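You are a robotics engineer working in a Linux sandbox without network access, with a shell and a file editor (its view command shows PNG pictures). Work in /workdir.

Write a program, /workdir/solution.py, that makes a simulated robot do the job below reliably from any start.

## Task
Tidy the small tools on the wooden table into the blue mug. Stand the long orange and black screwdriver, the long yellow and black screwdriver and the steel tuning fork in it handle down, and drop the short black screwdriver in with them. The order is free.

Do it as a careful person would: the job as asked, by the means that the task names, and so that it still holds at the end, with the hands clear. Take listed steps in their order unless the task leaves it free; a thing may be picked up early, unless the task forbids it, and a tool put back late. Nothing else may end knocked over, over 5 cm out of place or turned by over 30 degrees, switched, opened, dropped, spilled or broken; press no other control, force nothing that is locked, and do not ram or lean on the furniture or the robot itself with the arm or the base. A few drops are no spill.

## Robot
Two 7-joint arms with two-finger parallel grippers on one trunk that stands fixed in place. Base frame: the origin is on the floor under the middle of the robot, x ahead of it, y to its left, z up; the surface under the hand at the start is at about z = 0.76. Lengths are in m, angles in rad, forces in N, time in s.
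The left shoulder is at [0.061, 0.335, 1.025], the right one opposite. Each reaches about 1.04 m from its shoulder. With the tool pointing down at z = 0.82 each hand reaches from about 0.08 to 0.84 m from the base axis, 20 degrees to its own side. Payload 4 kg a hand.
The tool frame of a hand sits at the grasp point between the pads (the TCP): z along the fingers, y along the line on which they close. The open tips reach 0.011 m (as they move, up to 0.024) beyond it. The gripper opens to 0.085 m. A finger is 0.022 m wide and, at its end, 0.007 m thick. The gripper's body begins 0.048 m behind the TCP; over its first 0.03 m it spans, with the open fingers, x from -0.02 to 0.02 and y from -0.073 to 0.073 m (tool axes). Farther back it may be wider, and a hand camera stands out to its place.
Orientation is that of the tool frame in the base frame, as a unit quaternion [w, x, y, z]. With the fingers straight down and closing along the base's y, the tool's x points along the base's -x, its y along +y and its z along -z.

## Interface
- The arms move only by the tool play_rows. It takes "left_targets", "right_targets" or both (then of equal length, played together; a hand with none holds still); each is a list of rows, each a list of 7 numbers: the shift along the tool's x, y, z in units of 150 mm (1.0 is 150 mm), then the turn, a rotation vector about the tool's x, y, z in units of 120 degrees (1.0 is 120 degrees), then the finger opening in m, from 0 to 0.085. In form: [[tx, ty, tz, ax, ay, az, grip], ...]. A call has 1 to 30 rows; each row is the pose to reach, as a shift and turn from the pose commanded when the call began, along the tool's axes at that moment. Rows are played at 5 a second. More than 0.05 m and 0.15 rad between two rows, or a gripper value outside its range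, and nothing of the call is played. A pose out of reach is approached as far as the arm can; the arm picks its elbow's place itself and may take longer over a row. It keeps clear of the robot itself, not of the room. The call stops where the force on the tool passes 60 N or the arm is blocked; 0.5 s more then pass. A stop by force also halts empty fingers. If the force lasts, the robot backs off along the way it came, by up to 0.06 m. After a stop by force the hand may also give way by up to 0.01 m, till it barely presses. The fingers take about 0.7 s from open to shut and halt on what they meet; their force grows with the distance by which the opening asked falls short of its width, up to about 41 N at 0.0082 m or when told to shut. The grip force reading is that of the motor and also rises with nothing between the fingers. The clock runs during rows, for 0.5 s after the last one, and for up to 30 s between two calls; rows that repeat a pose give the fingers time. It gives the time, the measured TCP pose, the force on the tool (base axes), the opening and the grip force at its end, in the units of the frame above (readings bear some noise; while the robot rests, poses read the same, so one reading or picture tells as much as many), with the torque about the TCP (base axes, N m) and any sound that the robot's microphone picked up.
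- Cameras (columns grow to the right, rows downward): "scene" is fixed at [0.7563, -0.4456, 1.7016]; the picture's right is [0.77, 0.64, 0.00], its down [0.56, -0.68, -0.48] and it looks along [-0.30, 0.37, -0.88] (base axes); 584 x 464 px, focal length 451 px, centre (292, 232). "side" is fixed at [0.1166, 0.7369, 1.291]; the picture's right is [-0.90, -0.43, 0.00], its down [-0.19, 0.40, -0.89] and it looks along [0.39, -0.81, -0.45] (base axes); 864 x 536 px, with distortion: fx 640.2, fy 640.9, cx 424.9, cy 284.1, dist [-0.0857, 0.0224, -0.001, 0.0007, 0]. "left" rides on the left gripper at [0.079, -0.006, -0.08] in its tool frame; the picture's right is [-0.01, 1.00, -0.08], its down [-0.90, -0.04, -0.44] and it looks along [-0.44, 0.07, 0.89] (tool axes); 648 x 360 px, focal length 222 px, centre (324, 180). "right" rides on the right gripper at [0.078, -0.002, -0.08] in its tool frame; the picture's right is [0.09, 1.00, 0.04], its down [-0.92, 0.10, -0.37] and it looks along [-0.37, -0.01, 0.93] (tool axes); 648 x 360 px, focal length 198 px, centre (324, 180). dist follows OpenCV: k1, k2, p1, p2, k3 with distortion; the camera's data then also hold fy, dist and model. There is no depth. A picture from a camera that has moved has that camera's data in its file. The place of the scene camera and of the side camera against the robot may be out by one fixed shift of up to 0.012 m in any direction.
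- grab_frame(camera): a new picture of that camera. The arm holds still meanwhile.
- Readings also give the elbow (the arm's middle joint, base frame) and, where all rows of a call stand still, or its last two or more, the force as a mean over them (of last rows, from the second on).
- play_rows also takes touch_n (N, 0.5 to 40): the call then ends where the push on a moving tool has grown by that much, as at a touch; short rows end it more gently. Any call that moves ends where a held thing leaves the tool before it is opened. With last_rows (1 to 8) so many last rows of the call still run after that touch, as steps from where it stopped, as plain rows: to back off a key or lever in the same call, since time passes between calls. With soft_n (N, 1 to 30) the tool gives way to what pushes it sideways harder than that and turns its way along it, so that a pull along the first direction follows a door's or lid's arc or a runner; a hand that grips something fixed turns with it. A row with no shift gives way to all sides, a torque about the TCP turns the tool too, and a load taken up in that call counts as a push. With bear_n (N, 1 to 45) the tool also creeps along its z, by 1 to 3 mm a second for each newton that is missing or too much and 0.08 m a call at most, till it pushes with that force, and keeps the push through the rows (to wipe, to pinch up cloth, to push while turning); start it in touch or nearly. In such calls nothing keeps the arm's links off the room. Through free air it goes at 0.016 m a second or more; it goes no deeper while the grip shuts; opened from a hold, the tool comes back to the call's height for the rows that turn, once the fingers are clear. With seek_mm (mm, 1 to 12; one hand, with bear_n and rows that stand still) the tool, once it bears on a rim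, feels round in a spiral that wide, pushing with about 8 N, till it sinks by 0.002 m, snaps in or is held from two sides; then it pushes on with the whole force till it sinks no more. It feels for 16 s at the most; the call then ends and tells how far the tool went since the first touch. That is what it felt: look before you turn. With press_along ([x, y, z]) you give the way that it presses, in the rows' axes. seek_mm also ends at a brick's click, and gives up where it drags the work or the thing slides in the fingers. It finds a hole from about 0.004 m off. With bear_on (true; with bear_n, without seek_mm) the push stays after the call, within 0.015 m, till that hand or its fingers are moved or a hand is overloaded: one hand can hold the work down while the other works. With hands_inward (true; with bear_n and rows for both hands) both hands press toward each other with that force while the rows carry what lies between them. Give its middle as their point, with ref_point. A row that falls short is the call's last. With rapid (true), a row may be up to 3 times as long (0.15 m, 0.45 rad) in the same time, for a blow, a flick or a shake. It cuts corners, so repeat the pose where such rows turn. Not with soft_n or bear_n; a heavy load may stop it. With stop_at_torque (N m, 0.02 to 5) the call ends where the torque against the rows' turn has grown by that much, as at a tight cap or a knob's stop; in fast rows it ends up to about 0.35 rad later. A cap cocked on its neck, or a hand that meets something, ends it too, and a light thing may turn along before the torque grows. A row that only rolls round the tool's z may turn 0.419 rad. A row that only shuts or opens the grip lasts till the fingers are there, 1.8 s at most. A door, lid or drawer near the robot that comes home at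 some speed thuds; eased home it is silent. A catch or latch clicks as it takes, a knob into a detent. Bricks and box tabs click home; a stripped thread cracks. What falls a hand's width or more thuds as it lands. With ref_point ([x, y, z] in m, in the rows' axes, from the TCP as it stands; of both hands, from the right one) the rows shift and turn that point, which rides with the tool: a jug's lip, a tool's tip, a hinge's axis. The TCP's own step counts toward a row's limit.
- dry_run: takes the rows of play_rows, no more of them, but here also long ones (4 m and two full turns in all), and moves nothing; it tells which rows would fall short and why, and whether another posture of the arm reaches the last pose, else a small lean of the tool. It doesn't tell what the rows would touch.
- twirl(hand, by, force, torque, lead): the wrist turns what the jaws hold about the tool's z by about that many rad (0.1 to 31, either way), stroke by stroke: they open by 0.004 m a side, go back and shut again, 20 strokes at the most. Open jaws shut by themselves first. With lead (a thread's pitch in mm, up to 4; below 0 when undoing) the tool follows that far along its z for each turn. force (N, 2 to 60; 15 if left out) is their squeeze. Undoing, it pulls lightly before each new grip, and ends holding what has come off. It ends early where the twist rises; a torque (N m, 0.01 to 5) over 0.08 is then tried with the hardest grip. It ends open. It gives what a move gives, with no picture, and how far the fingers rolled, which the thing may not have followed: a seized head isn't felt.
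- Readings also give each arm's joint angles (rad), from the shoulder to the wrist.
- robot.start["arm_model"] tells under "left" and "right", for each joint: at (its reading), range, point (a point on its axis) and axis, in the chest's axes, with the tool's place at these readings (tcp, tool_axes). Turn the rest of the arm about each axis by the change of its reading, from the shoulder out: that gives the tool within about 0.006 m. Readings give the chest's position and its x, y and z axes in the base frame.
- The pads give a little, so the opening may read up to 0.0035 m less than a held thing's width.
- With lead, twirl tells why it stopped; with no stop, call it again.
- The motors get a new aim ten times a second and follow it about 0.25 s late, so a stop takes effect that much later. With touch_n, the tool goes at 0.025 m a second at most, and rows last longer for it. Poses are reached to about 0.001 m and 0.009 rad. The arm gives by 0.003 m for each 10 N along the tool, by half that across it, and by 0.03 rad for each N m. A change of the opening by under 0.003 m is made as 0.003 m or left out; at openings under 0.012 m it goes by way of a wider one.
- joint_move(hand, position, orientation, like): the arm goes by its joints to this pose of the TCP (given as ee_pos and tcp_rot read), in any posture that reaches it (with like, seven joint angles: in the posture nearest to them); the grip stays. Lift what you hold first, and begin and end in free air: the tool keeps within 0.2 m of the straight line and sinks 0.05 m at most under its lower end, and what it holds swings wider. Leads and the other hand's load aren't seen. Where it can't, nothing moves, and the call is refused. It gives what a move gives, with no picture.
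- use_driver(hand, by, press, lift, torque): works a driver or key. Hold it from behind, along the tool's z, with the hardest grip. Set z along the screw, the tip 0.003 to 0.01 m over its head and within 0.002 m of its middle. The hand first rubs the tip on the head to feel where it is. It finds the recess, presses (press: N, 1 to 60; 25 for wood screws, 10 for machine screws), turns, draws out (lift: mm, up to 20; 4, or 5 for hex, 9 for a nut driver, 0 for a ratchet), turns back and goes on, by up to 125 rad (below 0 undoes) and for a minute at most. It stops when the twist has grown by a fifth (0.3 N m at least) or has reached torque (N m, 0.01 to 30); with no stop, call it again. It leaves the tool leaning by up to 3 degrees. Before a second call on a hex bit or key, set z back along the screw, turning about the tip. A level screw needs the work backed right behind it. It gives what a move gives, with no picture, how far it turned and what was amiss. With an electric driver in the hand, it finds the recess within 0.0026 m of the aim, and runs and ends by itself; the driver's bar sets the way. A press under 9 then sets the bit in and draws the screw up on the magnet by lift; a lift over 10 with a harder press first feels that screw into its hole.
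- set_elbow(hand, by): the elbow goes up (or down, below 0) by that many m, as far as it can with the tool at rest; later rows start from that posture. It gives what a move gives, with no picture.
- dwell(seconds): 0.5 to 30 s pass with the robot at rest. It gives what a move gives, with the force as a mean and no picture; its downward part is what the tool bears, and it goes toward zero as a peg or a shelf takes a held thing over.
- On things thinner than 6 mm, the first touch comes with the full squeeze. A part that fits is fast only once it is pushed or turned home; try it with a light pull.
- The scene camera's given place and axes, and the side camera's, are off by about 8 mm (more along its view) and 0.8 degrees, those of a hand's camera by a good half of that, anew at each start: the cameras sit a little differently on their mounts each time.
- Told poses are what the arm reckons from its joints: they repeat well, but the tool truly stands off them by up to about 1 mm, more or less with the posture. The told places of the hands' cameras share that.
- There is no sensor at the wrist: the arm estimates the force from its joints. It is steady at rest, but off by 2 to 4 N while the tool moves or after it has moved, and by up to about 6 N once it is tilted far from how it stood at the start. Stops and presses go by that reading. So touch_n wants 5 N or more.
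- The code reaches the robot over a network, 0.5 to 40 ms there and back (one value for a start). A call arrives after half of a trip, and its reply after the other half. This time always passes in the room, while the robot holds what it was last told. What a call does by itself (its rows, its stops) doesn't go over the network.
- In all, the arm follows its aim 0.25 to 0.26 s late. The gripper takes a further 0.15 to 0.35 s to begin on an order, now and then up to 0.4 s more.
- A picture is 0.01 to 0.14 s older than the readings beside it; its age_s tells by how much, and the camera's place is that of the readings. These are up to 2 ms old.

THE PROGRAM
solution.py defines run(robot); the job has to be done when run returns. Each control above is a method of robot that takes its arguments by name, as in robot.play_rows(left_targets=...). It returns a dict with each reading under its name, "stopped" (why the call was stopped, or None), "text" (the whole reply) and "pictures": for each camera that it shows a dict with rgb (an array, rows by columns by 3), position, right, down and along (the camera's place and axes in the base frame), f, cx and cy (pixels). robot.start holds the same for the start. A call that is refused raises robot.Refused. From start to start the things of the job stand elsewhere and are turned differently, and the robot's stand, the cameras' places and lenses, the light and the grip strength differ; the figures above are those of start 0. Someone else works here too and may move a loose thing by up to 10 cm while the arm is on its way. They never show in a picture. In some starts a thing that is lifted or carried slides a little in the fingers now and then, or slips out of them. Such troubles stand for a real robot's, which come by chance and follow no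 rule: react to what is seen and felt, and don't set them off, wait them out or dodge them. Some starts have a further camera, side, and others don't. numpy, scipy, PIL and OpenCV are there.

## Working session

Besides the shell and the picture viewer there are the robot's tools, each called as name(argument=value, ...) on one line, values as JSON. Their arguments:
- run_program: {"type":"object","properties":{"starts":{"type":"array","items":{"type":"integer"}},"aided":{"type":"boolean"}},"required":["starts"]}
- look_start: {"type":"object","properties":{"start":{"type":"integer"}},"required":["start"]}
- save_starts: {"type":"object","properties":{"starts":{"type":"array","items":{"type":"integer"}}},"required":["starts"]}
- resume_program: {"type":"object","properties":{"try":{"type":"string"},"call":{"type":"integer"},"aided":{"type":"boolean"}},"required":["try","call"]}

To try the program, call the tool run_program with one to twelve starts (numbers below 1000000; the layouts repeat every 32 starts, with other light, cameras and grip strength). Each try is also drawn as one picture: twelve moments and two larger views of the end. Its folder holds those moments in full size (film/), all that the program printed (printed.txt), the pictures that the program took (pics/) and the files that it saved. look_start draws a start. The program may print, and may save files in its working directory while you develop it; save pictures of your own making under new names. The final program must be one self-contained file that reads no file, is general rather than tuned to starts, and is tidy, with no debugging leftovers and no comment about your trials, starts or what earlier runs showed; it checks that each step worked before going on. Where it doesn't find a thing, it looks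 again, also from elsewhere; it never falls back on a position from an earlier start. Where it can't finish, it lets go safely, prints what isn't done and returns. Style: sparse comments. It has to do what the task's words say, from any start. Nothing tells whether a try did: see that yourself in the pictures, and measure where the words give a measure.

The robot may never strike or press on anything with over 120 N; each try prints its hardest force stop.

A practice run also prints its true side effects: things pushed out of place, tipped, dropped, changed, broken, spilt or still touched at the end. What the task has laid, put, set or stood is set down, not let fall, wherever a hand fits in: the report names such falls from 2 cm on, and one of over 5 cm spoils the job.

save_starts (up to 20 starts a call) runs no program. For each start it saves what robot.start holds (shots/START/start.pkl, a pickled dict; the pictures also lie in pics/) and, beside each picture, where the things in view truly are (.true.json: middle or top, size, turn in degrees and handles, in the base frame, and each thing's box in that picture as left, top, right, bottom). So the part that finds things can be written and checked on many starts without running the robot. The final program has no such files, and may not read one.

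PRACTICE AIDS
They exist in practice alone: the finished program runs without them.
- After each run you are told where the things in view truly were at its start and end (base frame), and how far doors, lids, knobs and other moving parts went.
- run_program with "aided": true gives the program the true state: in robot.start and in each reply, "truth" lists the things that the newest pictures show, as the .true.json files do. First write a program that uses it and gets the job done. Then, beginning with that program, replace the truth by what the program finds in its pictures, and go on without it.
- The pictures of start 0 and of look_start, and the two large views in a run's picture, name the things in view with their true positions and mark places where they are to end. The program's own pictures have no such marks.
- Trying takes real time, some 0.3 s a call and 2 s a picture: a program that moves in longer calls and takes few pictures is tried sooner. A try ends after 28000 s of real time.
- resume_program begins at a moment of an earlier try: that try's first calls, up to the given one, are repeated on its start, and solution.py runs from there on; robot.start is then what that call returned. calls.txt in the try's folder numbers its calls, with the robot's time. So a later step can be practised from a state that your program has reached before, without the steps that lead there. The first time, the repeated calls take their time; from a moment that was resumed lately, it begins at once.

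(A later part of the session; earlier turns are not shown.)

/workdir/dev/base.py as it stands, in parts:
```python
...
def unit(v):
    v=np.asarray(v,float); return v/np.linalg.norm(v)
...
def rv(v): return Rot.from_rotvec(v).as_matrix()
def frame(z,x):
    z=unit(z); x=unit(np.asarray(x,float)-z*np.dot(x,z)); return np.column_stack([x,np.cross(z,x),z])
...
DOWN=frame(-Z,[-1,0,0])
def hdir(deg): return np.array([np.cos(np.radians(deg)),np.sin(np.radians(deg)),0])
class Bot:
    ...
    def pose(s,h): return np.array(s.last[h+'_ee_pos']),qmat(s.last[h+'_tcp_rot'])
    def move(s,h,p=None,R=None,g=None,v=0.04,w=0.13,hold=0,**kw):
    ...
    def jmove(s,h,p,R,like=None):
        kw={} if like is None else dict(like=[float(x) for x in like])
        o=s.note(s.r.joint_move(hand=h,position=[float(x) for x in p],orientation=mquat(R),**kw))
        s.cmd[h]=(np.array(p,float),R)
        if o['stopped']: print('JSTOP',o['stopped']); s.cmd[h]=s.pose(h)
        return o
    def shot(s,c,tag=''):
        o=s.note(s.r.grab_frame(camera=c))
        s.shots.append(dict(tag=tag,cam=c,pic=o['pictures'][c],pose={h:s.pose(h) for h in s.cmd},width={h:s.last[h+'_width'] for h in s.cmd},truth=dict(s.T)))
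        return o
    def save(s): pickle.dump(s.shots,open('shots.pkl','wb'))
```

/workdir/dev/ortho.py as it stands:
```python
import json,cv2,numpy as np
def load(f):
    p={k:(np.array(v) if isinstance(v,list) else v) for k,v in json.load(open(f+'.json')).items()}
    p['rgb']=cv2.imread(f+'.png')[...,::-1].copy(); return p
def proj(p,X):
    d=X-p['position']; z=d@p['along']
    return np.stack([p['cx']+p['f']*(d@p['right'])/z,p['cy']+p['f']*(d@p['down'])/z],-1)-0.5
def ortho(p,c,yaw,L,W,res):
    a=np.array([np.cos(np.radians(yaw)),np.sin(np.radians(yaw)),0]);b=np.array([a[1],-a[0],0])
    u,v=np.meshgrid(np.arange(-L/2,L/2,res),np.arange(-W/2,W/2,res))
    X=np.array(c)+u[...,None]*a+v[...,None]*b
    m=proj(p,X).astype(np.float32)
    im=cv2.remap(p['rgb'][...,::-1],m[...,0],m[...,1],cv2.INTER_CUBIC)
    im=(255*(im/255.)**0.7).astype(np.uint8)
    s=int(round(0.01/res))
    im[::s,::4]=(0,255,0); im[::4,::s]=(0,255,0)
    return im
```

View /tmp/a.jpg

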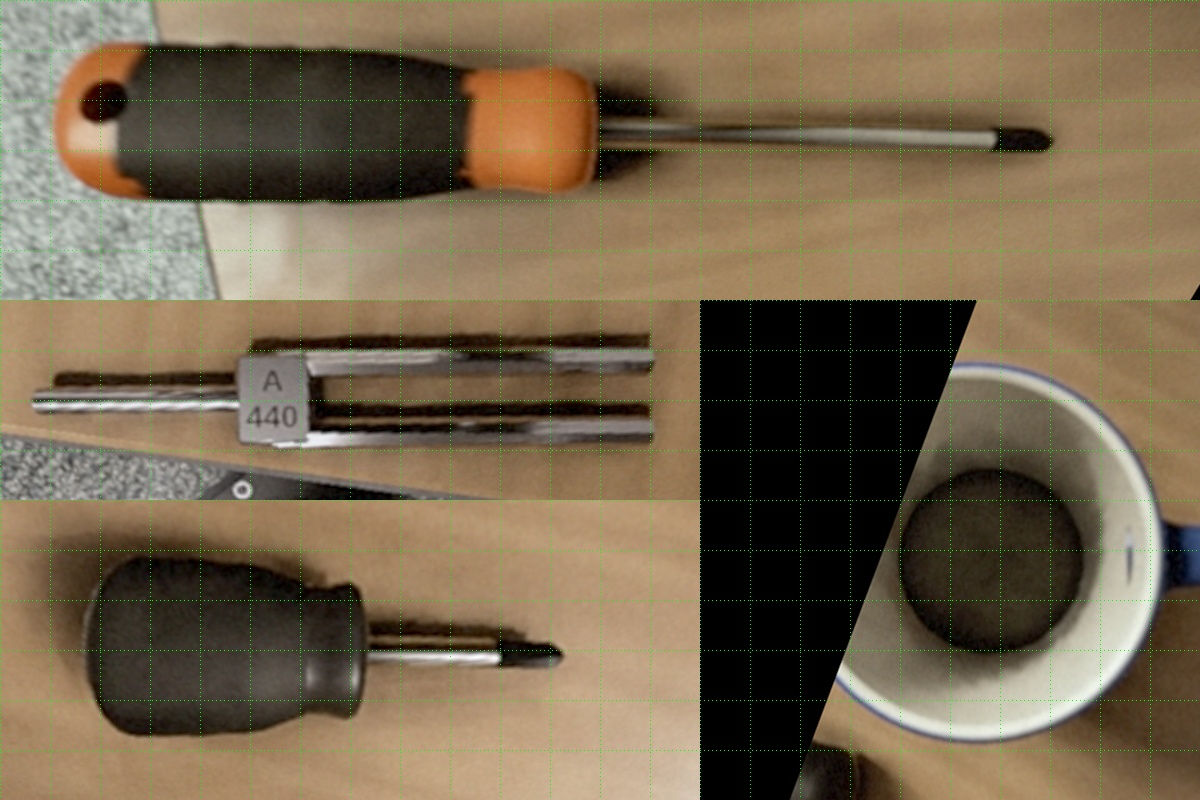

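```bash
cd /workdir; cat > dev/kin.py <<'E'
def turns(axis, angle):
    """Rotation matrices about one fixed axis for an array of angles."""
    x, y, z = axis
    K = np.array([[0, -z, y], [z, 0, -x], [-y, x, 0.]])
    a = np.asarray(angle, float)[..., None, None]
    return np.eye(3) + np.sin(a) * K + (1 - np.cos(a)) * (K @ K)

def wrap(a):
    return (a + np.pi) % (2 * np.pi) - np.pi

class Arm:
    def __init__(self, model, chest):
        self.lo, self.hi = np.array(model['range']).T
        self.axis = np.array([unit(a) for a in model['axis']])
        self.point = np.array(model['point']) + chest
        self.tcp = np.array(model['tcp']) + chest
        self.tool = Rot.from_matrix(np.array(model['tool_axes']).T).as_matrix()
        p, R, pts, axes = self.fk(-np.array(model['at'])[None])
        self.tcp, self.tool, self.point, self.axis = p[0], R[0], pts[0], axes[0]

    def fk(self, q):
        n = len(q)
        R, t = np.tile(np.eye(3), (n, 1, 1)), np.zeros((n, 3))
        pts, axes = np.empty((n, 7, 3)), np.empty((n, 7, 3))
        for j in range(7):
            pts[:, j] = R @ self.point[j] + t
            axes[:, j] = R @ self.axis[j]
            R = R @ turns(self.axis[j], q[:, j])
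            t = pts[:, j] - R @ self.point[j]
        return R @ self.tcp + t, R @ self.tool, pts, axes

    def refine(self, q, p, R, steps=6):
        q = np.array(q, float)
        for k in range(steps + 1):
            pc, Rc, pts, axes = self.fk(q)
            e = np.hstack([p - pc, 0.3 * Rot.from_matrix(R @ Rc.transpose(0, 2, 1)).as_rotvec()])
            if k == steps:
                break
            J = np.concatenate([np.cross(axes, pc[:, None] - pts), 0.3 * axes], 2)
            dq = (J @ np.linalg.solve(J.transpose(0, 2, 1) @ J + 1e-4 * np.eye(6), e[..., None]))[..., 0]
            dq *= np.minimum(1, 0.4 / (np.abs(dq).max(1, keepdims=True) + 1e-9))
            q = np.clip(q + dq, self.lo + 0.05, self.hi - 0.05)
        return q, np.linalg.norm(e, axis=1) < 1e-3
    def solve(self,p,R,q0,n=200):
        rng=np.random.default_rng(0)
        q=np.vstack([q0,np.clip(q0+rng.normal(size=(n,7))*[.6,.4,.6,.5,1.8,1.2,2.5],self.lo+.1,self.hi-.1)])
        q,ok=self.refine(q,np.array(p),R,30); q=q[ok]
        if not len(q): return None
        m=np.minimum(q-self.lo,self.hi-q)
        c=np.linalg.norm((q-q0)*[1,1,1,1,.3,.3,.15],axis=1)+(np.maximum(0,0.5-m)**2).sum(1)*8
        return q[np.argmin(c)]
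E
cat dev/base.py dev/kin.py > /tmp/k.py; cat >> /tmp/k.py <<'E'
np.set_printoptions(precision=4,suppress=True)
s=pickle.load(open('shots/0/start.pkl','rb'))
for h in('left','right'):
    a=Arm(s['arm_model'][h],np.array(s['chest position']))
    print(np.hstack([a.point,a.axis]),a.tcp,a.tool)
a=Arm(s['arm_model']['left'],np.array(s['chest position']))
print(a.fk(np.array([[-0.227, 0.086, -0.342, 1.6, 0.028, 1.461, 3.028]]))[:2])
print(a.solve([0.45,0.1,1.08],frame([0,-1,0.3],[0,0,1]),np.array([-0.227, 0.086, -0.342, 1.6, 0.028, 1.461, 3.028])))
E
python3 /tmp/k.py
```

```text
[[ 0.06    0.33    0.8964  0.      0.     -1.    ]
 [ 0.06    0.3354  1.0248 -0.0001  1.      0.    ]
 [ 0.06    0.3417  1.2352  0.     -0.      1.    ]
 [ 0.0601  0.3354  1.4456 -0.      1.      0.    ]
 [ 0.0601  0.329   1.6539  0.0001 -0.      1.    ]
 [ 0.0601  0.3288  1.7599  0.0001  1.      0.0001]
 [ 0.0601  0.3286  1.9273  0.0001 -0.0001  1.    ]] [0.0601 0.3285 2.0694] [[-1.     -0.0002  0.0001]
 [ 0.0002 -1.     -0.0001]
 [ 0.0001 -0.0001  1.    ]]
[[ 0.06   -0.33    0.8964  0.      0.      1.    ]
 [ 0.06   -0.3354  1.0248 -0.0001  1.      0.    ]
 [ 0.06   -0.3417  1.2352  0.     -0.     -1.    ]
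 [ 0.0599 -0.3354  1.4455 -0.0001  1.      0.    ]
 [ 0.06   -0.329   1.654   0.     -0.     -1.    ]
 [ 0.0599 -0.3289  1.7599 -0.      1.      0.    ]
 [ 0.0598 -0.3287  1.9274  0.      0.0001 -1.    ]] [ 0.0598 -0.3287  2.0694] [[-1.     -0.     -0.    ]
 [ 0.     -1.     -0.0001]
 [-0.     -0.0001  1.    ]]
(array([[0.4012, 0.2998, 1.1003]]), array([[[-1.    ,  0.0032, -0.0006],
        [ 0.0032,  1.    , -0.001 ],
        [ 0.0006, -0.001 , -1.    ]]]))
[-0.4722  0.9344 -0.4325  2.0212  1.772  -1.5712 -0.2966]
```

```bash
cd /workdir; cat > dev/base2.py <<'E'
def setup(robot):
    b=Bot(robot)
    b.arm={h:Arm(robot.start['arm_model'][h],np.array(robot.start['chest position'])) for h in('left','right')} if 'arm_model' in robot.start else None
    np.set_printoptions(precision=4,suppress=True)
    return b
def Q(b,h): return np.array(b.last[h+'_joint angles'])
def goq(b,h,q,step=0.6):
    q0=Q(b,h); n=int(np.ceil(np.abs((q-q0)*[1,1,1,1,.7,.7,.3]).max()/step))
    qs=q0+(q-q0)*np.arange(1,n+1)[:,None]/n
    P,R,_,_=b.arm[h].fk(qs)
    for k in range(n):
        t0=b.last['t'];w=time.time()
        b.jmove(h,P[k],R[k],qs[k])
        if VERB: print('jm',P[k],np.abs(Q(b,h)-qs[k]).max().round(3),b.pose(h)[0]-P[k],round(b.last['t']-t0,2),round(time.time()-w,2))
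def go(b,h,p,R,step=0.6):
    q=b.arm[h].solve(p,R,Q(b,h))
    goq(b,h,q,step)
VERB=False
E
cat dev/base.py dev/kin.py dev/base2.py > solution.py; cat >> solution.py <<'E'
VERB=True
def run(robot):
    b=setup(robot)
    try:
        b.move('right',[0.45,-0.12,1.0],DOWN)
        go(b,'left',[0.45,0.08,1.06],frame([0,-1,0.2],[0,0,1]))
        for g in (0.085,0.03,0.0):
            b.move('right',g=g)
            b.move('right',R=DOWN); b.shot('left','handside')
            o=b.move('right',R=rv(-Z*np.pi/2)@DOWN); b.shot('left','handfront')
            print(Q(b,'right'),b.last['right_width'],b.last['right_finger_force'])
        b.shot('side');b.shot('scene')
        go(b,'left',[0.45,0.2,1.1],DOWN,5)
        for g in (0.0,0.02,0.03,0.05,0.085):
            b.move('right',[0.62,-0.08,0.80],DOWN,g=g,hold=2)
            print(b.last['right_contact_force'])
            o=b.move('right',[0.62,-0.08,0.76],v=0.002,touch_n=5)
            print(g,b.pose('right')[0],b.last['right_contact_force'],b.last['right_width'])
            for k in range(5):
                b.move('right',b.cmd['right'][0]+Z*0.001,hold=2); print('  ',b.pose('right')[0],b.last['right_contact_force'])
        print(o['text'])
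        b.move('right',[0.62,-0.08,0.90]); print(b.pose('right'))
    finally: b.save()
E
```

```text
(no output)
```

run_program(starts=[0], aided=true)

```text
start 0: the program crashed; ended at 10 s after 5 calls; force stops 0; side effects: none; picture: runs/003_start0/film.png
truly, at the start (base frame, m): cross screwdriver middle [0.441, 0.273, 0.775], turned -16.0 degrees; mug middle [0.579, 0.101, 0.807], turned 21.0 degrees; flat screwdriver middle [0.775, -0.257, 0.775], turned 106.0 degrees; tuning fork middle [0.343, -0.081, 0.763], turned -85.0 degrees; stubby screwdriver middle [0.502, -0.011, 0.776], turned -169.0 degrees; kitchen scale tare button middle [0.46, -0.355, 0.779], slid to -0.0 (shut 0.0, open 0.002); kitchen scale middle [0.551, -0.308, 0.769], turned -95.0 degrees
truly, at the end (base frame, m): cross screwdriver middle [0.441, 0.273, 0.775], turned -16.0 degrees; mug middle [0.579, 0.101, 0.807], turned 21.0 degrees; flat screwdriver middle [0.775, -0.257, 0.775], turned 106.0 degrees; tuning fork middle [0.343, -0.081, 0.763], turned -85.0 degrees; stubby screwdriver middle [0.502, -0.011, 0.776], turned -169.0 degrees; kitchen scale middle [0.551, -0.308, 0.769], turned -95.0 degrees; kitchen scale tare button middle [0.46, -0.355, 0.779], slid to -0.0 (shut 0.0, open 0.002); trumpet middle [0.537, 0.59, 0.818], turned -85.0 degrees
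truly, parts that move: kitchen scale tare button slides from 0 (shut) to 2 (open) mm: -0 at the start, -0 to -0 on the way, -0 at the end
jm [0.597  0.1723 1.0548] 0.007 [ 0.0003  0.0007 -0.0004] 2.8 3.3
jm [0.7109 0.1582 0.9906] 0.014 [ 0.      0.0003 -0.0002] 2.7 3.05
jm [0.6463 0.0798 0.9677] 0.005 [-0.0002 -0.0002 -0.0002] 2.8 2.84
Traceback (most recent call last):
  File "solution.py", line 129, in run
    go(b,'left',[0.45,0.08,1.06],frame([0,-1,0.2],[0,0,1]))
    ~~^^^^^^^^^^^^^^^^^^^^^^^^^^^^^^^^^^^^^^^^^^^^^^^^^^^^^
  File "solution.py", line 122, in go
    goq(b,h,q,step)
    ~~~^^^^^^^^^^^^
  File "solution.py", line 118, in goq
    b.jmove(h,P[k],R[k],qs[k])
    ~~~~~~~^^^^^^^^^^^^^^^^^^^
  File "solution.py", line 46, in jmove
    o=s.note(s.r.joint_move(hand=h,position=[float(x) for x in p],orientation=mquat(R),**kw))
             ~~~~~~~~~~~~~~^^^^^^^^^^^^^^^^^^^^^^^^^^^^^^^^^^^^^^^^^^^^^^^^^^^^^^^^^^^^^^^^^
Refused: it found no way there; nothing moved
```

```bash
cd /workdir; python3 - <<'E'
s=open('solution.py').read()
s=s.replace("""        go(b,'left',[0.45,0.08,1.06],frame([0,-1,0.2],[0,0,1]))
""","""        R=frame([0,-1,0.2],[0,0,1])
        go(b,'left',[0.55,0.2,1.06],R,1.2)
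        for y in (0.16,0.12,0.08,0.05,0.02):
            try: go(b,'left',[0.55,y,1.06],R)
            except robot.Refused as e: print(y,e)
        y=b.pose('left')[0][1]
        print(y,robot.dry_run(left_targets=[[0,0,k*0.01/0.15,0,0,0,0.085] for k in range(1,25)])['text'])
        b.move('left',[0.55,0.08,1.06])
""").replace("b.move('right',[0.45,-0.12,1.0],DOWN)","b.move('right',[0.55,-0.12,1.0],DOWN)")
s=s.replace("        go(b,'left',[0.45,0.2,1.1],DOWN,5)","""        b.move('left',[0.55,0.2,1.06])
        try: go(b,'left',[0.45,0.2,1.1],DOWN,5)
        except robot.Refused as e: print(e)""")
open('solution.py','w').write(s)
E
```

```text
(no output)
```

run_program(starts=[0], aided=true)

```text
start 0: the program crashed; ended at 2 s after 2 calls; force stops 0; side effects: none; picture: runs/004_start0/film.png
truly, at the start (base frame, m): cross screwdriver middle [0.441, 0.273, 0.775], turned -16.0 degrees; mug middle [0.579, 0.101, 0.807], turned 21.0 degrees; flat screwdriver middle [0.775, -0.257, 0.775], turned 106.0 degrees; tuning fork middle [0.343, -0.081, 0.763], turned -85.0 degrees; stubby screwdriver middle [0.502, -0.011, 0.776], turned -169.0 degrees; kitchen scale tare button middle [0.46, -0.355, 0.779], slid to -0.0 (shut 0.0, open 0.002); kitchen scale middle [0.551, -0.308, 0.769], turned -95.0 degrees
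truly, at the end (base frame, m): cross screwdriver middle [0.441, 0.273, 0.775], turned -16.0 degrees; mug middle [0.579, 0.101, 0.807], turned 21.0 degrees; flat screwdriver middle [0.775, -0.257, 0.775], turned 106.0 degrees; tuning fork middle [0.343, -0.081, 0.763], turned -85.0 degrees; stubby screwdriver middle [0.502, -0.011, 0.776], turned -169.0 degrees; kitchen scale middle [0.551, -0.308, 0.769], turned -95.0 degrees; kitchen scale tare button middle [0.46, -0.355, 0.779], slid to -0.0 (shut 0.0, open 0.002)
truly, parts that move: kitchen scale tare button slides from 0 (shut) to 2 (open) mm: -0 at the start, -0 to -0 on the way, -0 at the end
Traceback (most recent call last):
  File "solution.py", line 130, in run
    go(b,'left',[0.55,0.2,1.06],R,1.2)
    ~~^^^^^^^^^^^^^^^^^^^^^^^^^^^^^^^^
  File "solution.py", line 122, in go
    goq(b,h,q,step)
    ~~~^^^^^^^^^^^^
  File "solution.py", line 118, in goq
    b.jmove(h,P[k],R[k],qs[k])
    ~~~~~~~^^^^^^^^^^^^^^^^^^^
  File "solution.py", line 46, in jmove
    o=s.note(s.r.joint_move(hand=h,position=[float(x) for x in p],orientation=mquat(R),**kw))
             ~~~~~~~~~~~~~~^^^^^^^^^^^^^^^^^^^^^^^^^^^^^^^^^^^^^^^^^^^^^^^^^^^^^^^^^^^^^^^^^
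Refused: it found no way there; nothing moved
```

```bash
cd /workdir; head -42 runs/004_start0/printed.txt | cut -c1-600
```

```text
Traceback (most recent call last):
  File "solution.py", line 130, in run
    go(b,'left',[0.55,0.2,1.06],R,1.2)
    ~~^^^^^^^^^^^^^^^^^^^^^^^^^^^^^^^^
  File "solution.py", line 122, in go
    goq(b,h,q,step)
    ~~~^^^^^^^^^^^^
  File "solution.py", line 118, in goq
    b.jmove(h,P[k],R[k],qs[k])
    ~~~~~~~^^^^^^^^^^^^^^^^^^^
  File "solution.py", line 46, in jmove
    o=s.note(s.r.joint_move(hand=h,position=[float(x) for x in p],orientation=mquat(R),**kw))
             ~~~~~~~~~~~~~~^^^^^^^^^^^^^^^^^^^^^^^^^^^^^^^^^^^^^^^^^^^^^^^^^^^^^^^^^^^^^^^^^
Refused: it found no way there; nothing moved
```

```bash
cd /workdir; cat dev/base.py dev/kin.py > /tmp/k.py; cat >> /tmp/k.py <<'E'
np.set_printoptions(precision=3,suppress=True,linewidth=200)
s=pickle.load(open('shots/0/start.pkl','rb'))
a=Arm(s['arm_model']['left'],np.array(s['chest position']))
q0=np.array(s['left_joint angles'])
for p in ([0.55,0.2,1.06],[0.45,0.08,1.06]):
    q=a.solve(p,frame([0,-1,0.2],[0,0,1]),q0)
    print(np.abs((q-q0)*[1,1,1,1,.7,.7,.3]).max())
    qs=q0+(q-q0)*np.linspace(0,1,7)[:,None]
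    P,R,pts,_=a.fk(qs)
    print(np.hstack([qs,P,R[:,:,2],pts[:,3]]))
E
python3 /tmp/k.py
```

```text
0.9042040925244995
[[ 0.244  0.136 -0.433  1.403  0.058  1.614  2.47   0.356  0.122  1.147  0.001  0.    -1.     0.114  0.323  1.442]
 [ 0.101  0.287 -0.438  1.432 -0.147  1.614  2.47   0.357  0.114  1.098 -0.273 -0.145 -0.951  0.176  0.324  1.429]
 [-0.042  0.437 -0.444  1.461 -0.352  1.615  2.47   0.364  0.104  1.07  -0.468 -0.356 -0.809  0.235  0.343  1.407]
 [-0.185  0.588 -0.449  1.491 -0.557  1.615  2.469  0.386  0.1    1.059 -0.543 -0.596 -0.591  0.286  0.378  1.376]
 [-0.328  0.739 -0.454  1.52  -0.761  1.615  2.469  0.428  0.108  1.06  -0.479 -0.814 -0.327  0.324  0.426  1.338]
 [-0.471  0.89  -0.46   1.549 -0.966  1.615  2.469  0.486  0.14   1.064 -0.286 -0.957 -0.052  0.347  0.483  1.292]
 [-0.614  1.04  -0.465  1.578 -1.171  1.616  2.469  0.55   0.2    1.06  -0.    -0.981  0.196  0.352  0.543  1.24 ]]
2.0075904466323116
[[ 0.244  0.136 -0.433  1.403  0.058  1.614  2.47   0.356  0.122  1.147  0.001  0.    -1.     0.114  0.323  1.442]
 [ 0.101  0.282 -0.478  1.506  0.357  1.136  1.999  0.527  0.157  1.079  0.321  0.031 -0.946  0.174  0.325  1.43 ]
 [-0.042  0.428 -0.523  1.61   0.656  0.658  1.529  0.652  0.179  1.031  0.566 -0.039 -0.823  0.231  0.343  1.409]
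 [-0.185  0.574 -0.569  1.713  0.956  0.18   1.058  0.711  0.158  0.99   0.675 -0.274 -0.685  0.281  0.378  1.38 ]
 [-0.327  0.72  -0.614  1.817  1.255 -0.298  0.588  0.688  0.106  0.965  0.597 -0.616 -0.514  0.318  0.425  1.344]
 [-0.47   0.866 -0.659  1.92   1.554 -0.776  0.117  0.589  0.062  0.984  0.34  -0.912 -0.231  0.34   0.48   1.3  ]
 [-0.613  1.012 -0.704  2.024  1.853 -1.254 -0.353  0.45   0.08   1.06  -0.    -0.981  0.196  0.346  0.54   1.251]]
```

```bash
cd /workdir; cat dev/base.py dev/kin.py dev/base2.py > solution.py; cat >> solution.py <<'E'
VERB=True
def run(robot):
    b=setup(robot)
    try:
        b.move('right',[0.55,-0.12,1.0],DOWN)
        q0=Q(b,'left'); q1=np.array([-0.614,1.04,-0.465,1.578,-1.171,1.616,2.469])
        for f in (1,0.9,0.8,0.7,0.6,0.5,0.4):
            try: goq(b,'left',q0+(q1-q0)*f,5); print('ok',f); break
            except robot.Refused as e: print(f,e)
        for f in np.arange(f+0.05,1.01,0.05):
            try: goq(b,'left',q0+(q1-q0)*f,5); print('ok',f)
            except robot.Refused as e: print(f,e)
        R=frame([0,-1,0.2],[0,0,1])
        b.move('left',[0.55,0.2,1.06],R); print(Q(b,'left'))
        print(robot.dry_run(left_targets=[[0,0,k*0.01/0.15,0,0,0,0.085] for k in range(1,30)])['text'])
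        b.move('left',[0.55,0.08,1.06]); print(Q(b,'left'))
        for g in (0.085,0.03,0.0):
            b.move('right',g=g)
            b.move('right',R=DOWN); b.shot('left','handside')
            o=b.move('right',R=rv(-Z*np.pi/2)@DOWN); b.shot('left','handfront')
            print(Q(b,'right'),b.last['right_width'],b.last['right_finger_force'])
        b.shot('side');b.shot('scene')
        b.move('left',[0.55,0.2,1.06])
        for g in (0.0,0.02,0.04,0.085):
            b.move('right',[0.62,-0.08,0.80],DOWN,g=g,hold=2)
            print(b.last['right_contact_force'])
            o=b.move('right',[0.62,-0.08,0.76],v=0.002,touch_n=5)
            print(g,b.pose('right')[0],b.last['right_contact_force'],b.last['right_width'])
            for k in range(4):
                b.move('right',b.cmd['right'][0]+Z*0.001,hold=2); print('  ',b.pose('right')[0],b.last['right_contact_force'])
        b.move('right',[0.62,-0.08,0.90]); print(b.pose('right'))
    finally: b.save()
E
```

```text
(no output)
```

run_program(starts=[0], aided=true)

```text
start 0: the program ran to its end; ended at 72 s after 51 calls; force stops 0; side effects: none; picture: runs/005_start0/film.png
truly, at the start (base frame, m): cross screwdriver middle [0.441, 0.273, 0.775], turned -16.0 degrees; mug middle [0.579, 0.101, 0.807], turned 21.0 degrees; flat screwdriver middle [0.775, -0.257, 0.775], turned 106.0 degrees; tuning fork middle [0.343, -0.081, 0.763], turned -85.0 degrees; stubby screwdriver middle [0.502, -0.011, 0.776], turned -169.0 degrees; kitchen scale tare button middle [0.46, -0.355, 0.779], slid to -0.0 (shut 0.0, open 0.002); kitchen scale middle [0.551, -0.308, 0.769], turned -95.0 degrees
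truly, at the end (base frame, m): cross screwdriver middle [0.441, 0.273, 0.775], turned -16.0 degrees; mug middle [0.579, 0.101, 0.807], turned 21.0 degrees; flat screwdriver middle [0.775, -0.257, 0.775], turned 106.0 degrees; tuning fork middle [0.343, -0.081, 0.763], turned -85.0 degrees; stubby screwdriver middle [0.502, -0.011, 0.776], turned -169.0 degrees; kitchen scale middle [0.551, -0.308, 0.769], turned -95.0 degrees; kitchen scale tare button middle [0.46, -0.355, 0.779], slid to -0.0 (shut 0.0, open 0.002); trumpet middle [0.537, 0.59, 0.818], turned -85.0 degrees
truly, parts that move: kitchen scale tare button slides from 0 (shut) to 2 (open) mm: -0 at the start, -0 to -0 on the way, -0 at the end
1 it found no way there; nothing moved
jm [0.5112 0.1599 1.0638] 0.011 [ 0.0005  0.0004 -0.    ] 3.8 4.09
ok 0.9
jm [0.5307 0.1785 1.0626] 0.013 [-0.0001  0.0005 -0.    ] 1.1 1.31
ok 0.9500000000000001
jm [0.55   0.1999 1.0603] 0.013 [-0.0002 -0.0001 -0.0005] 0.9 0.96
ok 1.0
[-0.621  1.045 -0.478  1.581 -1.166  1.607  2.47 ]
every row is in reach
[-0.45   1.042 -0.56   1.677 -1.312  1.403  2.576]
[ 0.246  0.59  -0.284  1.216  0.159  1.358  1.051] 0.0851 0.1
[ 0.244  0.592 -0.293  1.216  0.166  1.358  1.045] 0.0304 0.0
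[ 0.239  0.593 -0.3    1.213  0.168  1.361  1.044] 0.0 30.1
[1.1, -1.5, -0.4]
STOP stopped in row 12 (right hand): the force on the tool changed by as much as was asked; the commanded pose now lies on the row's line, as far along as the tool got
0.0 [ 0.6196 -0.0795  0.7828] [0.6, -2.6, -0.5] 0.0
   [ 0.6197 -0.0796  0.7844] [0.7, -2.3, -1.2]
   [ 0.6197 -0.0796  0.7852] [0.3, -2.3, -1.0]
   [ 0.6193 -0.0795  0.7861] [0.7, -2.3, -0.9]
   [ 0.6197 -0.0795  0.7871] [0.7, -2.5, -1.2]
[0.1, -1.7, -1.3]
STOP stopped in row 12 (right hand): the force on the tool changed by as much as was asked; the commanded pose now lies on the row's line, as far along as the tool got
0.02 [ 0.6198 -0.0802  0.7831] [0.6, -1.5, 0.0] 0.0199
   [ 0.6206 -0.0794  0.7841] [0.4, -1.5, -1.0]
   [ 0.6206 -0.0796  0.7855] [0.6, -1.6, -0.9]
   [ 0.6207 -0.0795  0.7863] [1.2, -1.3, -0.8]
   [ 0.6198 -0.0803  0.7874] [1.0, -1.7, -1.2]
[0.4, -1.1, -0.8]
STOP stopped in row 13 (right hand): the force on the tool changed by as much as was asked; the commanded pose now lies on the row's line, as far along as the tool got
0.04 [ 0.6206 -0.0799  0.7814] [1.3, -2.2, 0.4] 0.0401
   [ 0.6208 -0.0799  0.7827] [1.5, -1.4, -0.3]
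   [ 0.6208 -0.0799  0.784 ] [1.3, -1.3, -0.4]
   [ 0.6209 -0.0796  0.785 ] [1.1, -1.1, -0.8]
   [ 0.6208 -0.0798  0.7858] [1.2, -0.8, -0.2]
[1.5, -1.1, -1.2]
STOP stopped in row 19 (right hand): the force on the tool changed by as much as was asked; the commanded pose now lies on the row's line, as far along as the tool got
0.085 [ 0.6204 -0.0797  0.7699] [-0.5, -1.1, 0.4] 0.0851
   [ 0.6205 -0.0797  0.7709] [-0.6, -0.5, -0.8]
   [ 0.6204 -0.0799  0.7721] [-0.5, -0.9, -0.8]
   [ 0.6205 -0.0798  0.7732] [-0.8, -1.2, -0.9]
   [ 0.6204 -0.08    0.7743] [-0.4, -1.2, -0.5]
(array([ 0.6191, -0.0801,  0.9005]), array([[-1.   ,  0.   ,  0.004],
       [-0.   ,  1.   , -0.004],
       [-0.004, -0.004, -1.   ]]))
```

```bash
cd /workdir; head -25 runs/005_start0/printed.txt | cut -c1-600
```

```text
1 it found no way there; nothing moved
jm [0.5112 0.1599 1.0638] 0.011 [ 0.0005  0.0004 -0.    ] 3.8 4.09
ok 0.9
jm [0.5307 0.1785 1.0626] 0.013 [-0.0001  0.0005 -0.    ] 1.1 1.31
ok 0.9500000000000001
jm [0.55   0.1999 1.0603] 0.013 [-0.0002 -0.0001 -0.0005] 0.9 0.96
ok 1.0
[-0.621  1.045 -0.478  1.581 -1.166  1.607  2.47 ]
every row is in reach
[-0.45   1.042 -0.56   1.677 -1.312  1.403  2.576]
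[ 0.246  0.59  -0.284  1.216  0.159  1.358  1.051] 0.0851 0.1
[ 0.244  0.592 -0.293  1.216  0.166  1.358  1.045] 0.0304 0.0
[ 0.239  0.593 -0.3    1.213  0.168  1.361  1.044] 0.0 30.1
[1.1, -1.5, -0.4]
STOP stopped in row 12 (right hand): the force on the tool changed by as much as was asked; the commanded pose now lies on the row's line, as far along as the tool got
0.0 [ 0.6196 -0.0795  0.7828] [0.6, -2.6, -0.5] 0.0
   [ 0.6197 -0.0796  0.7844] [0.7, -2.3, -1.2]
   [ 0.6197 -0.0796  0.7852] [0.3, -2.3, -1.0]
   [ 0.6193 -0.0795  0.7861] [0.7, -2.3, -0.9]
   [ 0.6197 -0.0795  0.7871] [0.7, -2.5, -1.2]
[0.1, -1.7, -1.3]
STOP stopped in row 12 (right hand): the force on the tool changed by as much as was asked; the commanded pose now lies on the row's line, as far along as the tool got
0.02 [ 0.6198 -0.0802  0.7831] [0.6, -1.5, 0.0] 0.0199
   [ 0.6206 -0.0794  0.7841] [0.4, -1.5, -1.0]
   [ 0.6206 -0.0796  0.7855] [0.6, -1.6, -0.9]
```

```bash
cd /workdir/dev; python3 -c "
from ortho import *
import pickle
S=pickle.load(open('../runs/005_start0/shots.pkl','rb'))
def toolortho(s,h,ax,res=0.0005):
    p,R=s['pose'][h]
    u,v=np.meshgrid(np.arange(-0.12,0.14,res),np.arange(-0.36,0.04,res))
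    X=p+u[...,None]*R[:,ax]+v[...,None]*R[:,2]
    m=proj(s['pic'],X).astype(np.float32)
    im=cv2.remap(s['pic']['rgb'][...,::-1],m[...,0],m[...,1],cv2.INTER_CUBIC)
    im=(255*(im/255.)**0.5).astype(np.uint8)
    im[::40,::4]=(0,255,0); im[::4,::40]=(0,255,0); im[720,:]=(0,0,255); im[:,240]=(0,0,255)
    return im
cv2.imwrite('/tmp/a.jpg',np.hstack([toolortho(S[2],'right',0),toolortho(S[1],'right',1)[:,60:420],toolortho(S[3],'right',1)[:,60:420],toolortho(S[5],'right',1)[:,60:420]]))
print(S[0]['pic']['position'])
"
```

```text
[0.5548 0.1738 1.1221]
```

View /tmp/a.jpg

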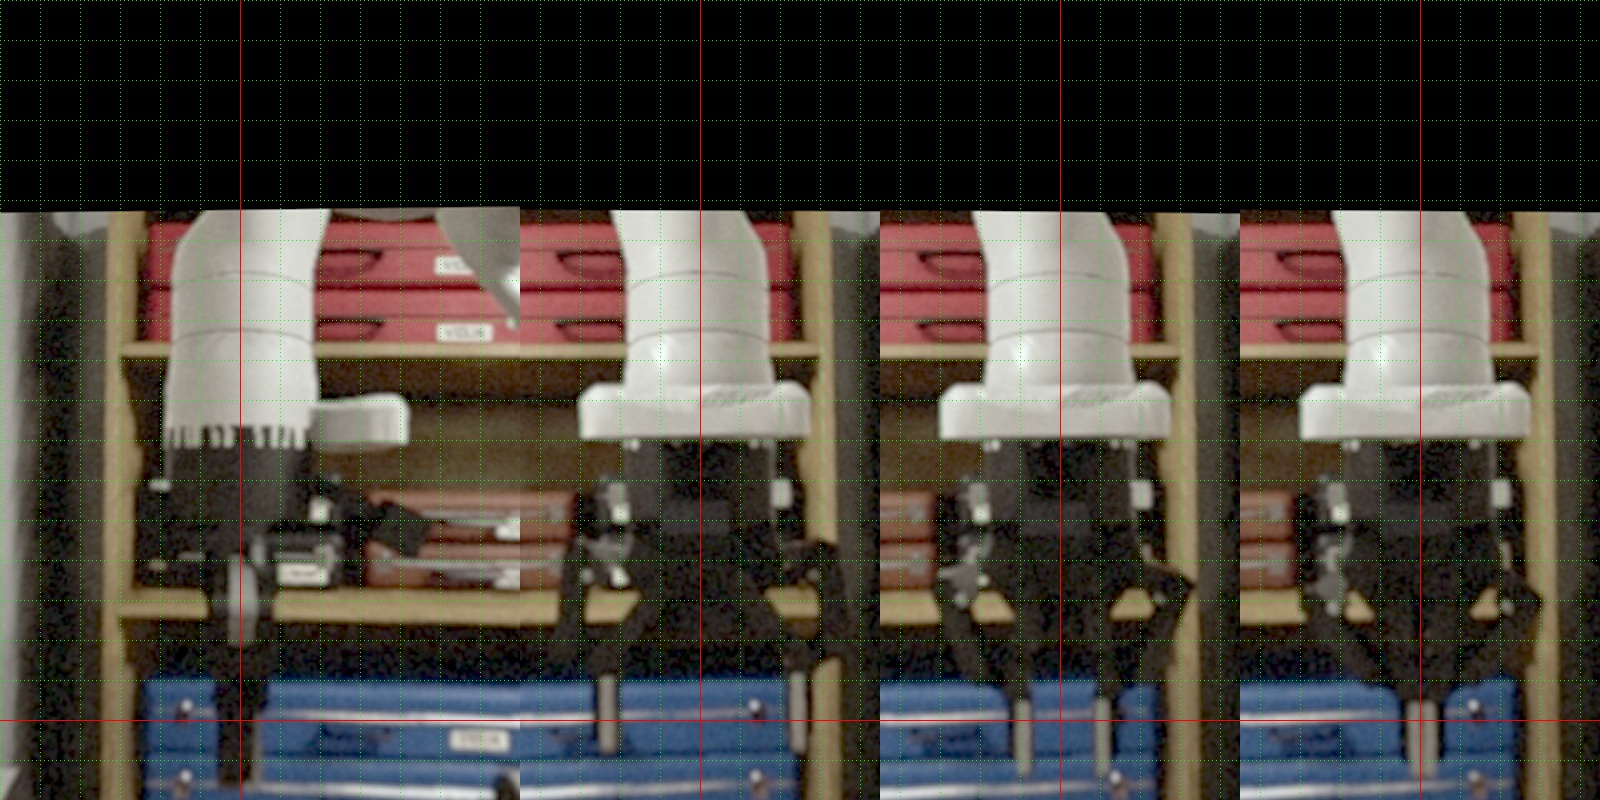

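```bash
cd /workdir; python3 - <<'E'
import pickle
s=pickle.load(open('shots/0/start.pkl','rb'))
open('dev/am.py','w').write('AM='+repr(s['arm_model'])+'\n')
t=open('dev/base2.py').read()
t=t.replace("b.arm={h:Arm(robot.start['arm_model'][h],np.array(robot.start['chest position'])) for h in('left','right')} if 'arm_model' in robot.start else None","b.arm={h:Arm(AM[h],np.array([0,0,1.0248])) for h in('left','right')}")
open('dev/base2.py','w').write(t)
E
cat > dev/base3.py <<'E'
NAMES=dict(A='cross screwdriver',B='flat screwdriver',S='stubby screwdriver',F='tuning fork')
def ext(g): return -0.033+np.sqrt(0.057**2-(g/2-0.0055)**2)
def line(b,k):
    t=b.T[NAMES[k]]; c=np.array(t['centre'])
    if t['tilt']<8 and c[2]<b.z0+0.02: a=hdir(t['yaw'])
    elif 'handles' in t: a=unit(c-np.array(t['handles'][0]))
    else: a=Z
    return c-a*dict(A=.204,B=.214,S=.095,F=.122)[k]/2,a
def mug(b):
    t=b.T['mug']; c=np.array(t['centre'])-0.019*hdir(t['yaw']); c[2]=t['foot_top_z'][0]; return c
def rep(b,msg,h=None):
    m=mug(b); out=[msg,'mug',(m*1000).round(),b.T['mug']['tilt']]
    if h: out+=['F',b.last[h+'_contact_force']]
    for k in NAMES:
        p,a=line(b,k)
        if np.linalg.norm((p-m)[:2])<0.08:
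            if k=='F': out+=['|F',((b.T[NAMES[k]]['centre']-m)*1000).round(),b.T[NAMES[k]]['tilt'],b.T[NAMES[k]]['yaw']]
            else: out+=['|'+k,((p+a*0.016-m)*1000).round(),((p+a*0.09-m)*1000).round(),round(np.degrees(np.arccos(a[2])))]
    print(*out)
def inhand(b,h,k):
    p,R=b.pose(h); q,a=line(b,k); return R.T@(q-p),R.T@a
def pick(b,h,k,s,tau,flip=1,g=0.04,w=0.005,up=1):
    p,a=line(b,k); t=np.radians(tau)
    R=frame(-(np.cos(t)*Z+np.sin(t)*a*up),flip*a*up)
    G=p+a*s
    zt=b.z0+0.0015+ext(w)*np.cos(t)+0.011*np.sin(t)
    P=G-R[:,2]*(zt-G[2])/np.cos(t)
    go(b,h,P+Z*0.1,R); b.move(h,P+Z*0.02,R,g=g); b.move(h,P,v=0.01)
    b.hold=(R.T@(p-P),R.T@a)
    b.move(h,g=0.0); print('grip',b.last[h+'_width'],b.last[h+'_finger_force'],b.hold)
    b.move(h,P+Z*0.27); print(inhand(b,h,k))
def held_pose(b,pt,axis,az,s=0.016):
    o,a=b.hold
    Ft=frame(a,[0,0,1]); Fw=frame(axis,hdir(az)); R=Fw@Ft.T
    return np.array(pt)-R@(o+a*s),R
E
cat dev/base.py dev/kin.py dev/am.py dev/base2.py dev/base3.py > dev/lib.py; cp dev/lib.py solution.py; cat >> solution.py <<'E'
def run(robot):
    b=setup(robot); b.z0=0.76
    m=mug(b)
    h='left'
    pick(b,h,'A',0.128,25)
    go(b,h,*held_pose(b,m+[0.017,0,0.16],Z,-60)); print(inhand(b,h,'A'),Q(b,h))
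    for z in (0.10,0.06,0.035):
        b.move(h,*held_pose(b,m+[0.017,0,z],Z,-60),v=0.01); rep(b,z,h)
    b.move(h,*held_pose(b,m+[0.017,0,0.012],Z,-60),v=0.002,touch_n=5); rep(b,'bottom',h); print(inhand(b,h,'A'))
    b.move(h,g=0.015); rep(b,'open',h)
    b.move(h,g=0.03); rep(b,'open',h)
    b.move(h,b.cmd[h][0]-b.cmd[h][1][:,2]*0.06,v=0.01); rep(b,'back',h)
    b.move(h,b.cmd[h][0]-b.cmd[h][1][:,2]*0.1+Z*0.1); rep(b,'back',h); b.shot(h)
    b.move(h,[0.45,0.35,1.1]); rep(b,'back',h)
    h='right'
    pick(b,h,'B',0.132,0)
    rep(b,'picked')
    go(b,h,*held_pose(b,m+[-0.05,-0.1,0.16],Z,50)); print(inhand(b,h,'B'),Q(b,h))
    rep(b,'ready')
E
```

```text
(no output)
```

run_program(starts=[0], aided=true)

```text
start 0: the program ran to its end; ended at 62 s after 30 calls; force stops 0; side effects: unit flat screwdriver is still touched; picture: runs/006_start0/film.png
truly, at the start (base frame, m): cross screwdriver middle [0.441, 0.273, 0.775], turned -16.0 degrees; mug middle [0.579, 0.101, 0.807], turned 21.0 degrees; flat screwdriver middle [0.775, -0.257, 0.775], turned 106.0 degrees; tuning fork middle [0.343, -0.081, 0.763], turned -85.0 degrees; stubby screwdriver middle [0.502, -0.011, 0.776], turned -169.0 degrees; kitchen scale tare button middle [0.46, -0.355, 0.779], slid to -0.0 (shut 0.0, open 0.002); kitchen scale middle [0.551, -0.308, 0.769], turned -95.0 degrees
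truly, at the end (base frame, m): cross screwdriver middle [0.576, 0.097, 0.868], turned 122.0 degrees; mug middle [0.579, 0.101, 0.807], turned 21.0 degrees; flat screwdriver middle [0.51, -0.01, 1.012], turned 37.0 degrees; tuning fork middle [0.343, -0.081, 0.763], turned -85.0 degrees; stubby screwdriver middle [0.502, -0.011, 0.776], turned -169.0 degrees; trumpet middle [0.537, 0.59, 0.818], turned -85.0 degrees; kitchen scale middle [0.551, -0.308, 0.769], turned -95.0 degrees; kitchen scale tare button middle [0.46, -0.355, 0.779], slid to -0.0 (shut 0.0, open 0.002)
truly, parts that move: kitchen scale tare button slides from 0 (shut) to 2 (open) mm: -0 at the start, -0 to -0 on the way, -0 at the end; trumpet third valve slides from 0 (shut) to 15 (open) mm: -0 at the start, -0 to -0 on the way, -0 at the end; trumpet second valve slides from 0 (shut) to 15 (open) mm: -0 at the start, -0 to -0 on the way, -0 at the end
grip 0.0061 39.4 (array([-0.116 ,  0.    ,  0.0682]), array([ 0.9063, -0.    , -0.4226]))
(array([-0.1148,  0.0012,  0.0696]), array([ 0.899 , -0.0132, -0.4377]))
(array([-0.1141,  0.0007,  0.0698]), array([ 0.901 , -0.0069, -0.4337])) [-0.117  0.421 -0.087  2.026 -1.62   0.906  2.361]
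0.1 mug [561.  94. 760.] 0 F [-0.9, 1.1, 0.2] |A [ 18.  -3. 101.] [ 17.  -1. 175.] 2
0.06 mug [561.  94. 760.] 0 F [0.8, 1.1, 1.8] |A [18. -3. 61.] [ 18.  -1. 135.] 2
0.035 mug [561.  94. 760.] 0 F [-1.8, 1.1, 0.6] |A [18. -3. 36.] [ 18.  -1. 110.] 2
STOP stopped in row 10 (left hand): the force on the tool changed by as much as was asked; the commanded pose now lies on the row's line, as far along as the tool got
bottom mug [561.  94. 760.] 0 F [-1.2, 0.6, -0.1] |A [18. -3. 23.] [18. -1. 97.] 1
(array([-0.1142,  0.0007,  0.0697]), array([ 0.901 , -0.0069, -0.4337]))
open mug [561.  94. 760.] 0 F [-1.4, 0.7, -0.5] |A [18. -1. 22.] [14.  4. 96.] 5
open mug [561.  94. 760.] 0 F [-1.3, 0.8, -0.5] |A [19. -3. 22.] [16.  1. 96.] 4
back mug [561.  94. 760.] 0 F [-0.4, 1.4, 1.8] |A [18. -2. 22.] [15.  2. 96.] 4
back mug [561.  94. 760.] 0 F [0.2, 0.3, 0.6] |A [18. -2. 22.] [15.  2. 96.] 4
back mug [561.  94. 760.] 0 F [1.2, 0.0, 1.4] |A [18. -2. 22.] [15.  2. 96.] 4
grip 0.0061 39.2 (array([-0.132 , -0.    ,  0.0104]), array([1., 0., 0.]))
off by 0.15472841293644607 t: 49.6
left_ee_pos: [0.4496, 0.3495, 1.1011]
left_tcp_rot: [0.269, 0.73, -0.42, 0.467]
left_contact_force: [1.4, 0.0, 1.2]
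left_torque: [0.33, -0.05, -0.06]
left_width: 0.03
left_finger_force: 0.1
left_joint angles: [-0.648, 0.283, 0.209, 1.976, -1.082, 1.564, 2.33]
left_elbow: [0.1509, 0.4061, 1.4
(array([-0.1327, -0.0007,  0.0114]), array([ 0.9999, -0.0013, -0.0157]))
picked mug [561.  94. 760.] 0 |A [18. -2. 22.] [15.  2. 96.] 4
(array([-0.1297, -0.0031, -0.0113]), array([0.9841, 0.0495, 0.1705])) [-0.014  0.742 -0.436  2.471  0.534 -1.436  0.258]
ready mug [561.  94. 760.] 0 |A [18. -2. 22.] [15.  2. 96.] 4
```

View /workdir/runs/006_start0/film.png

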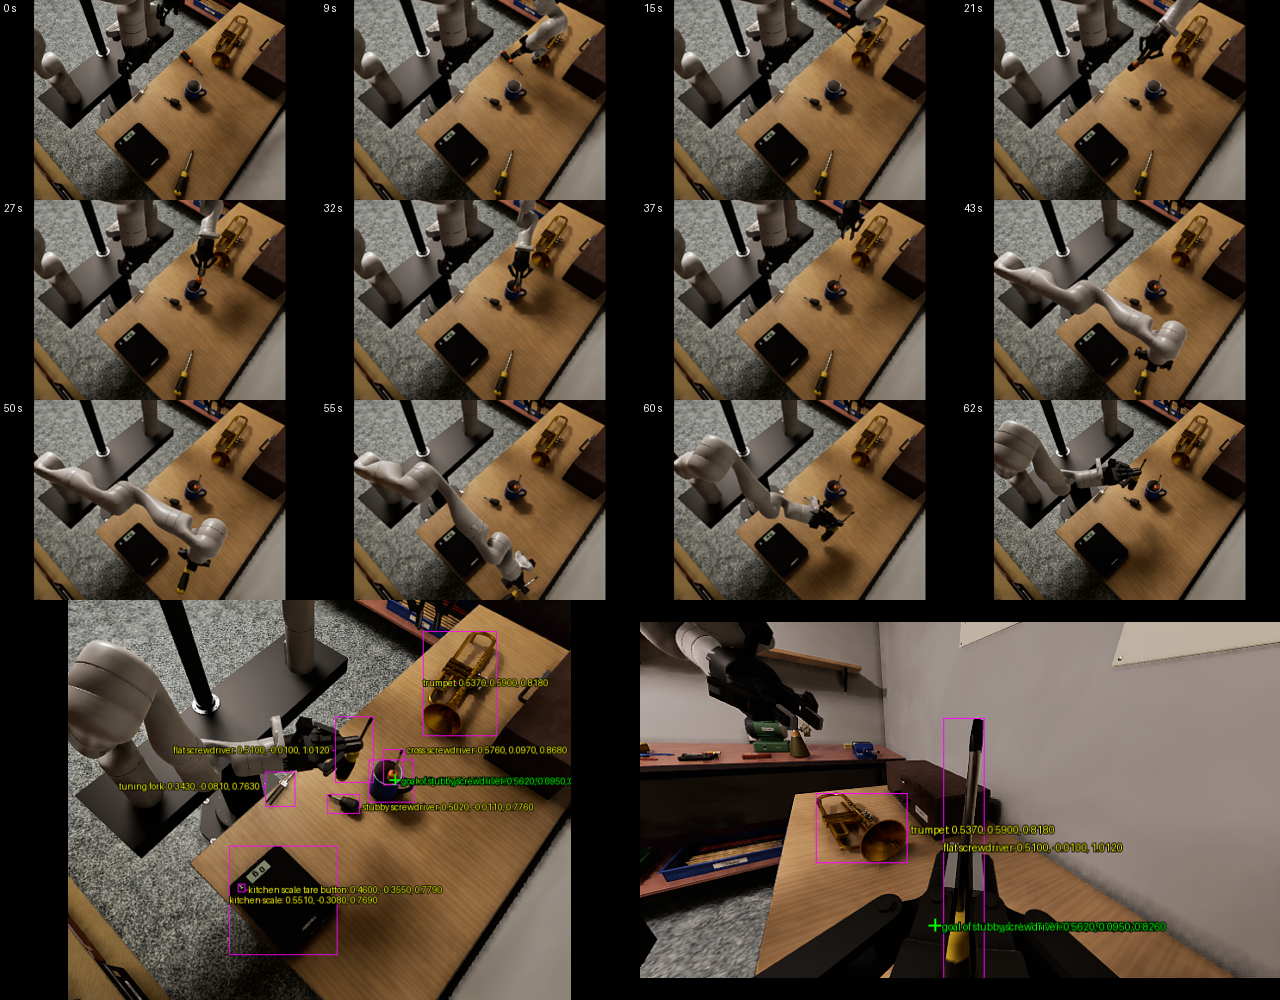

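```bash
cd /workdir; cat runs/006_start0/calls.txt | tr '\n' ';'
```

```text
1 4.4 s joint_move;2 8.6 s joint_move;3 10.1 s play_rows;4 11.2 s play_rows;5 12.7 s play_rows;6 14.7 s play_rows;7 17.7 s joint_move;8 20.7 s joint_move;9 24.4 s joint_move;10 26.8 s play_rows;11 28.1 s play_rows;12 29.2 s play_rows;13 31.8 s play_rows;14 32.9 s play_rows;15 34.0 s play_rows;16 35.8 s play_rows;17 37.2 s play_rows;18 37.2 s grab_frame;19 38.6 s play_rows;20 40.8 s joint_move;21 42.9 s joint_move;22 44.5 s play_rows;23 45.6 s play_rows;24 47.1 s play_rows;25 49.6 s play_rows;26 52.1 s joint_move;27 54.7 s joint_move;28 57.3 s joint_move;29 59.9 s joint_move;30 62.4 s joint_move;
```

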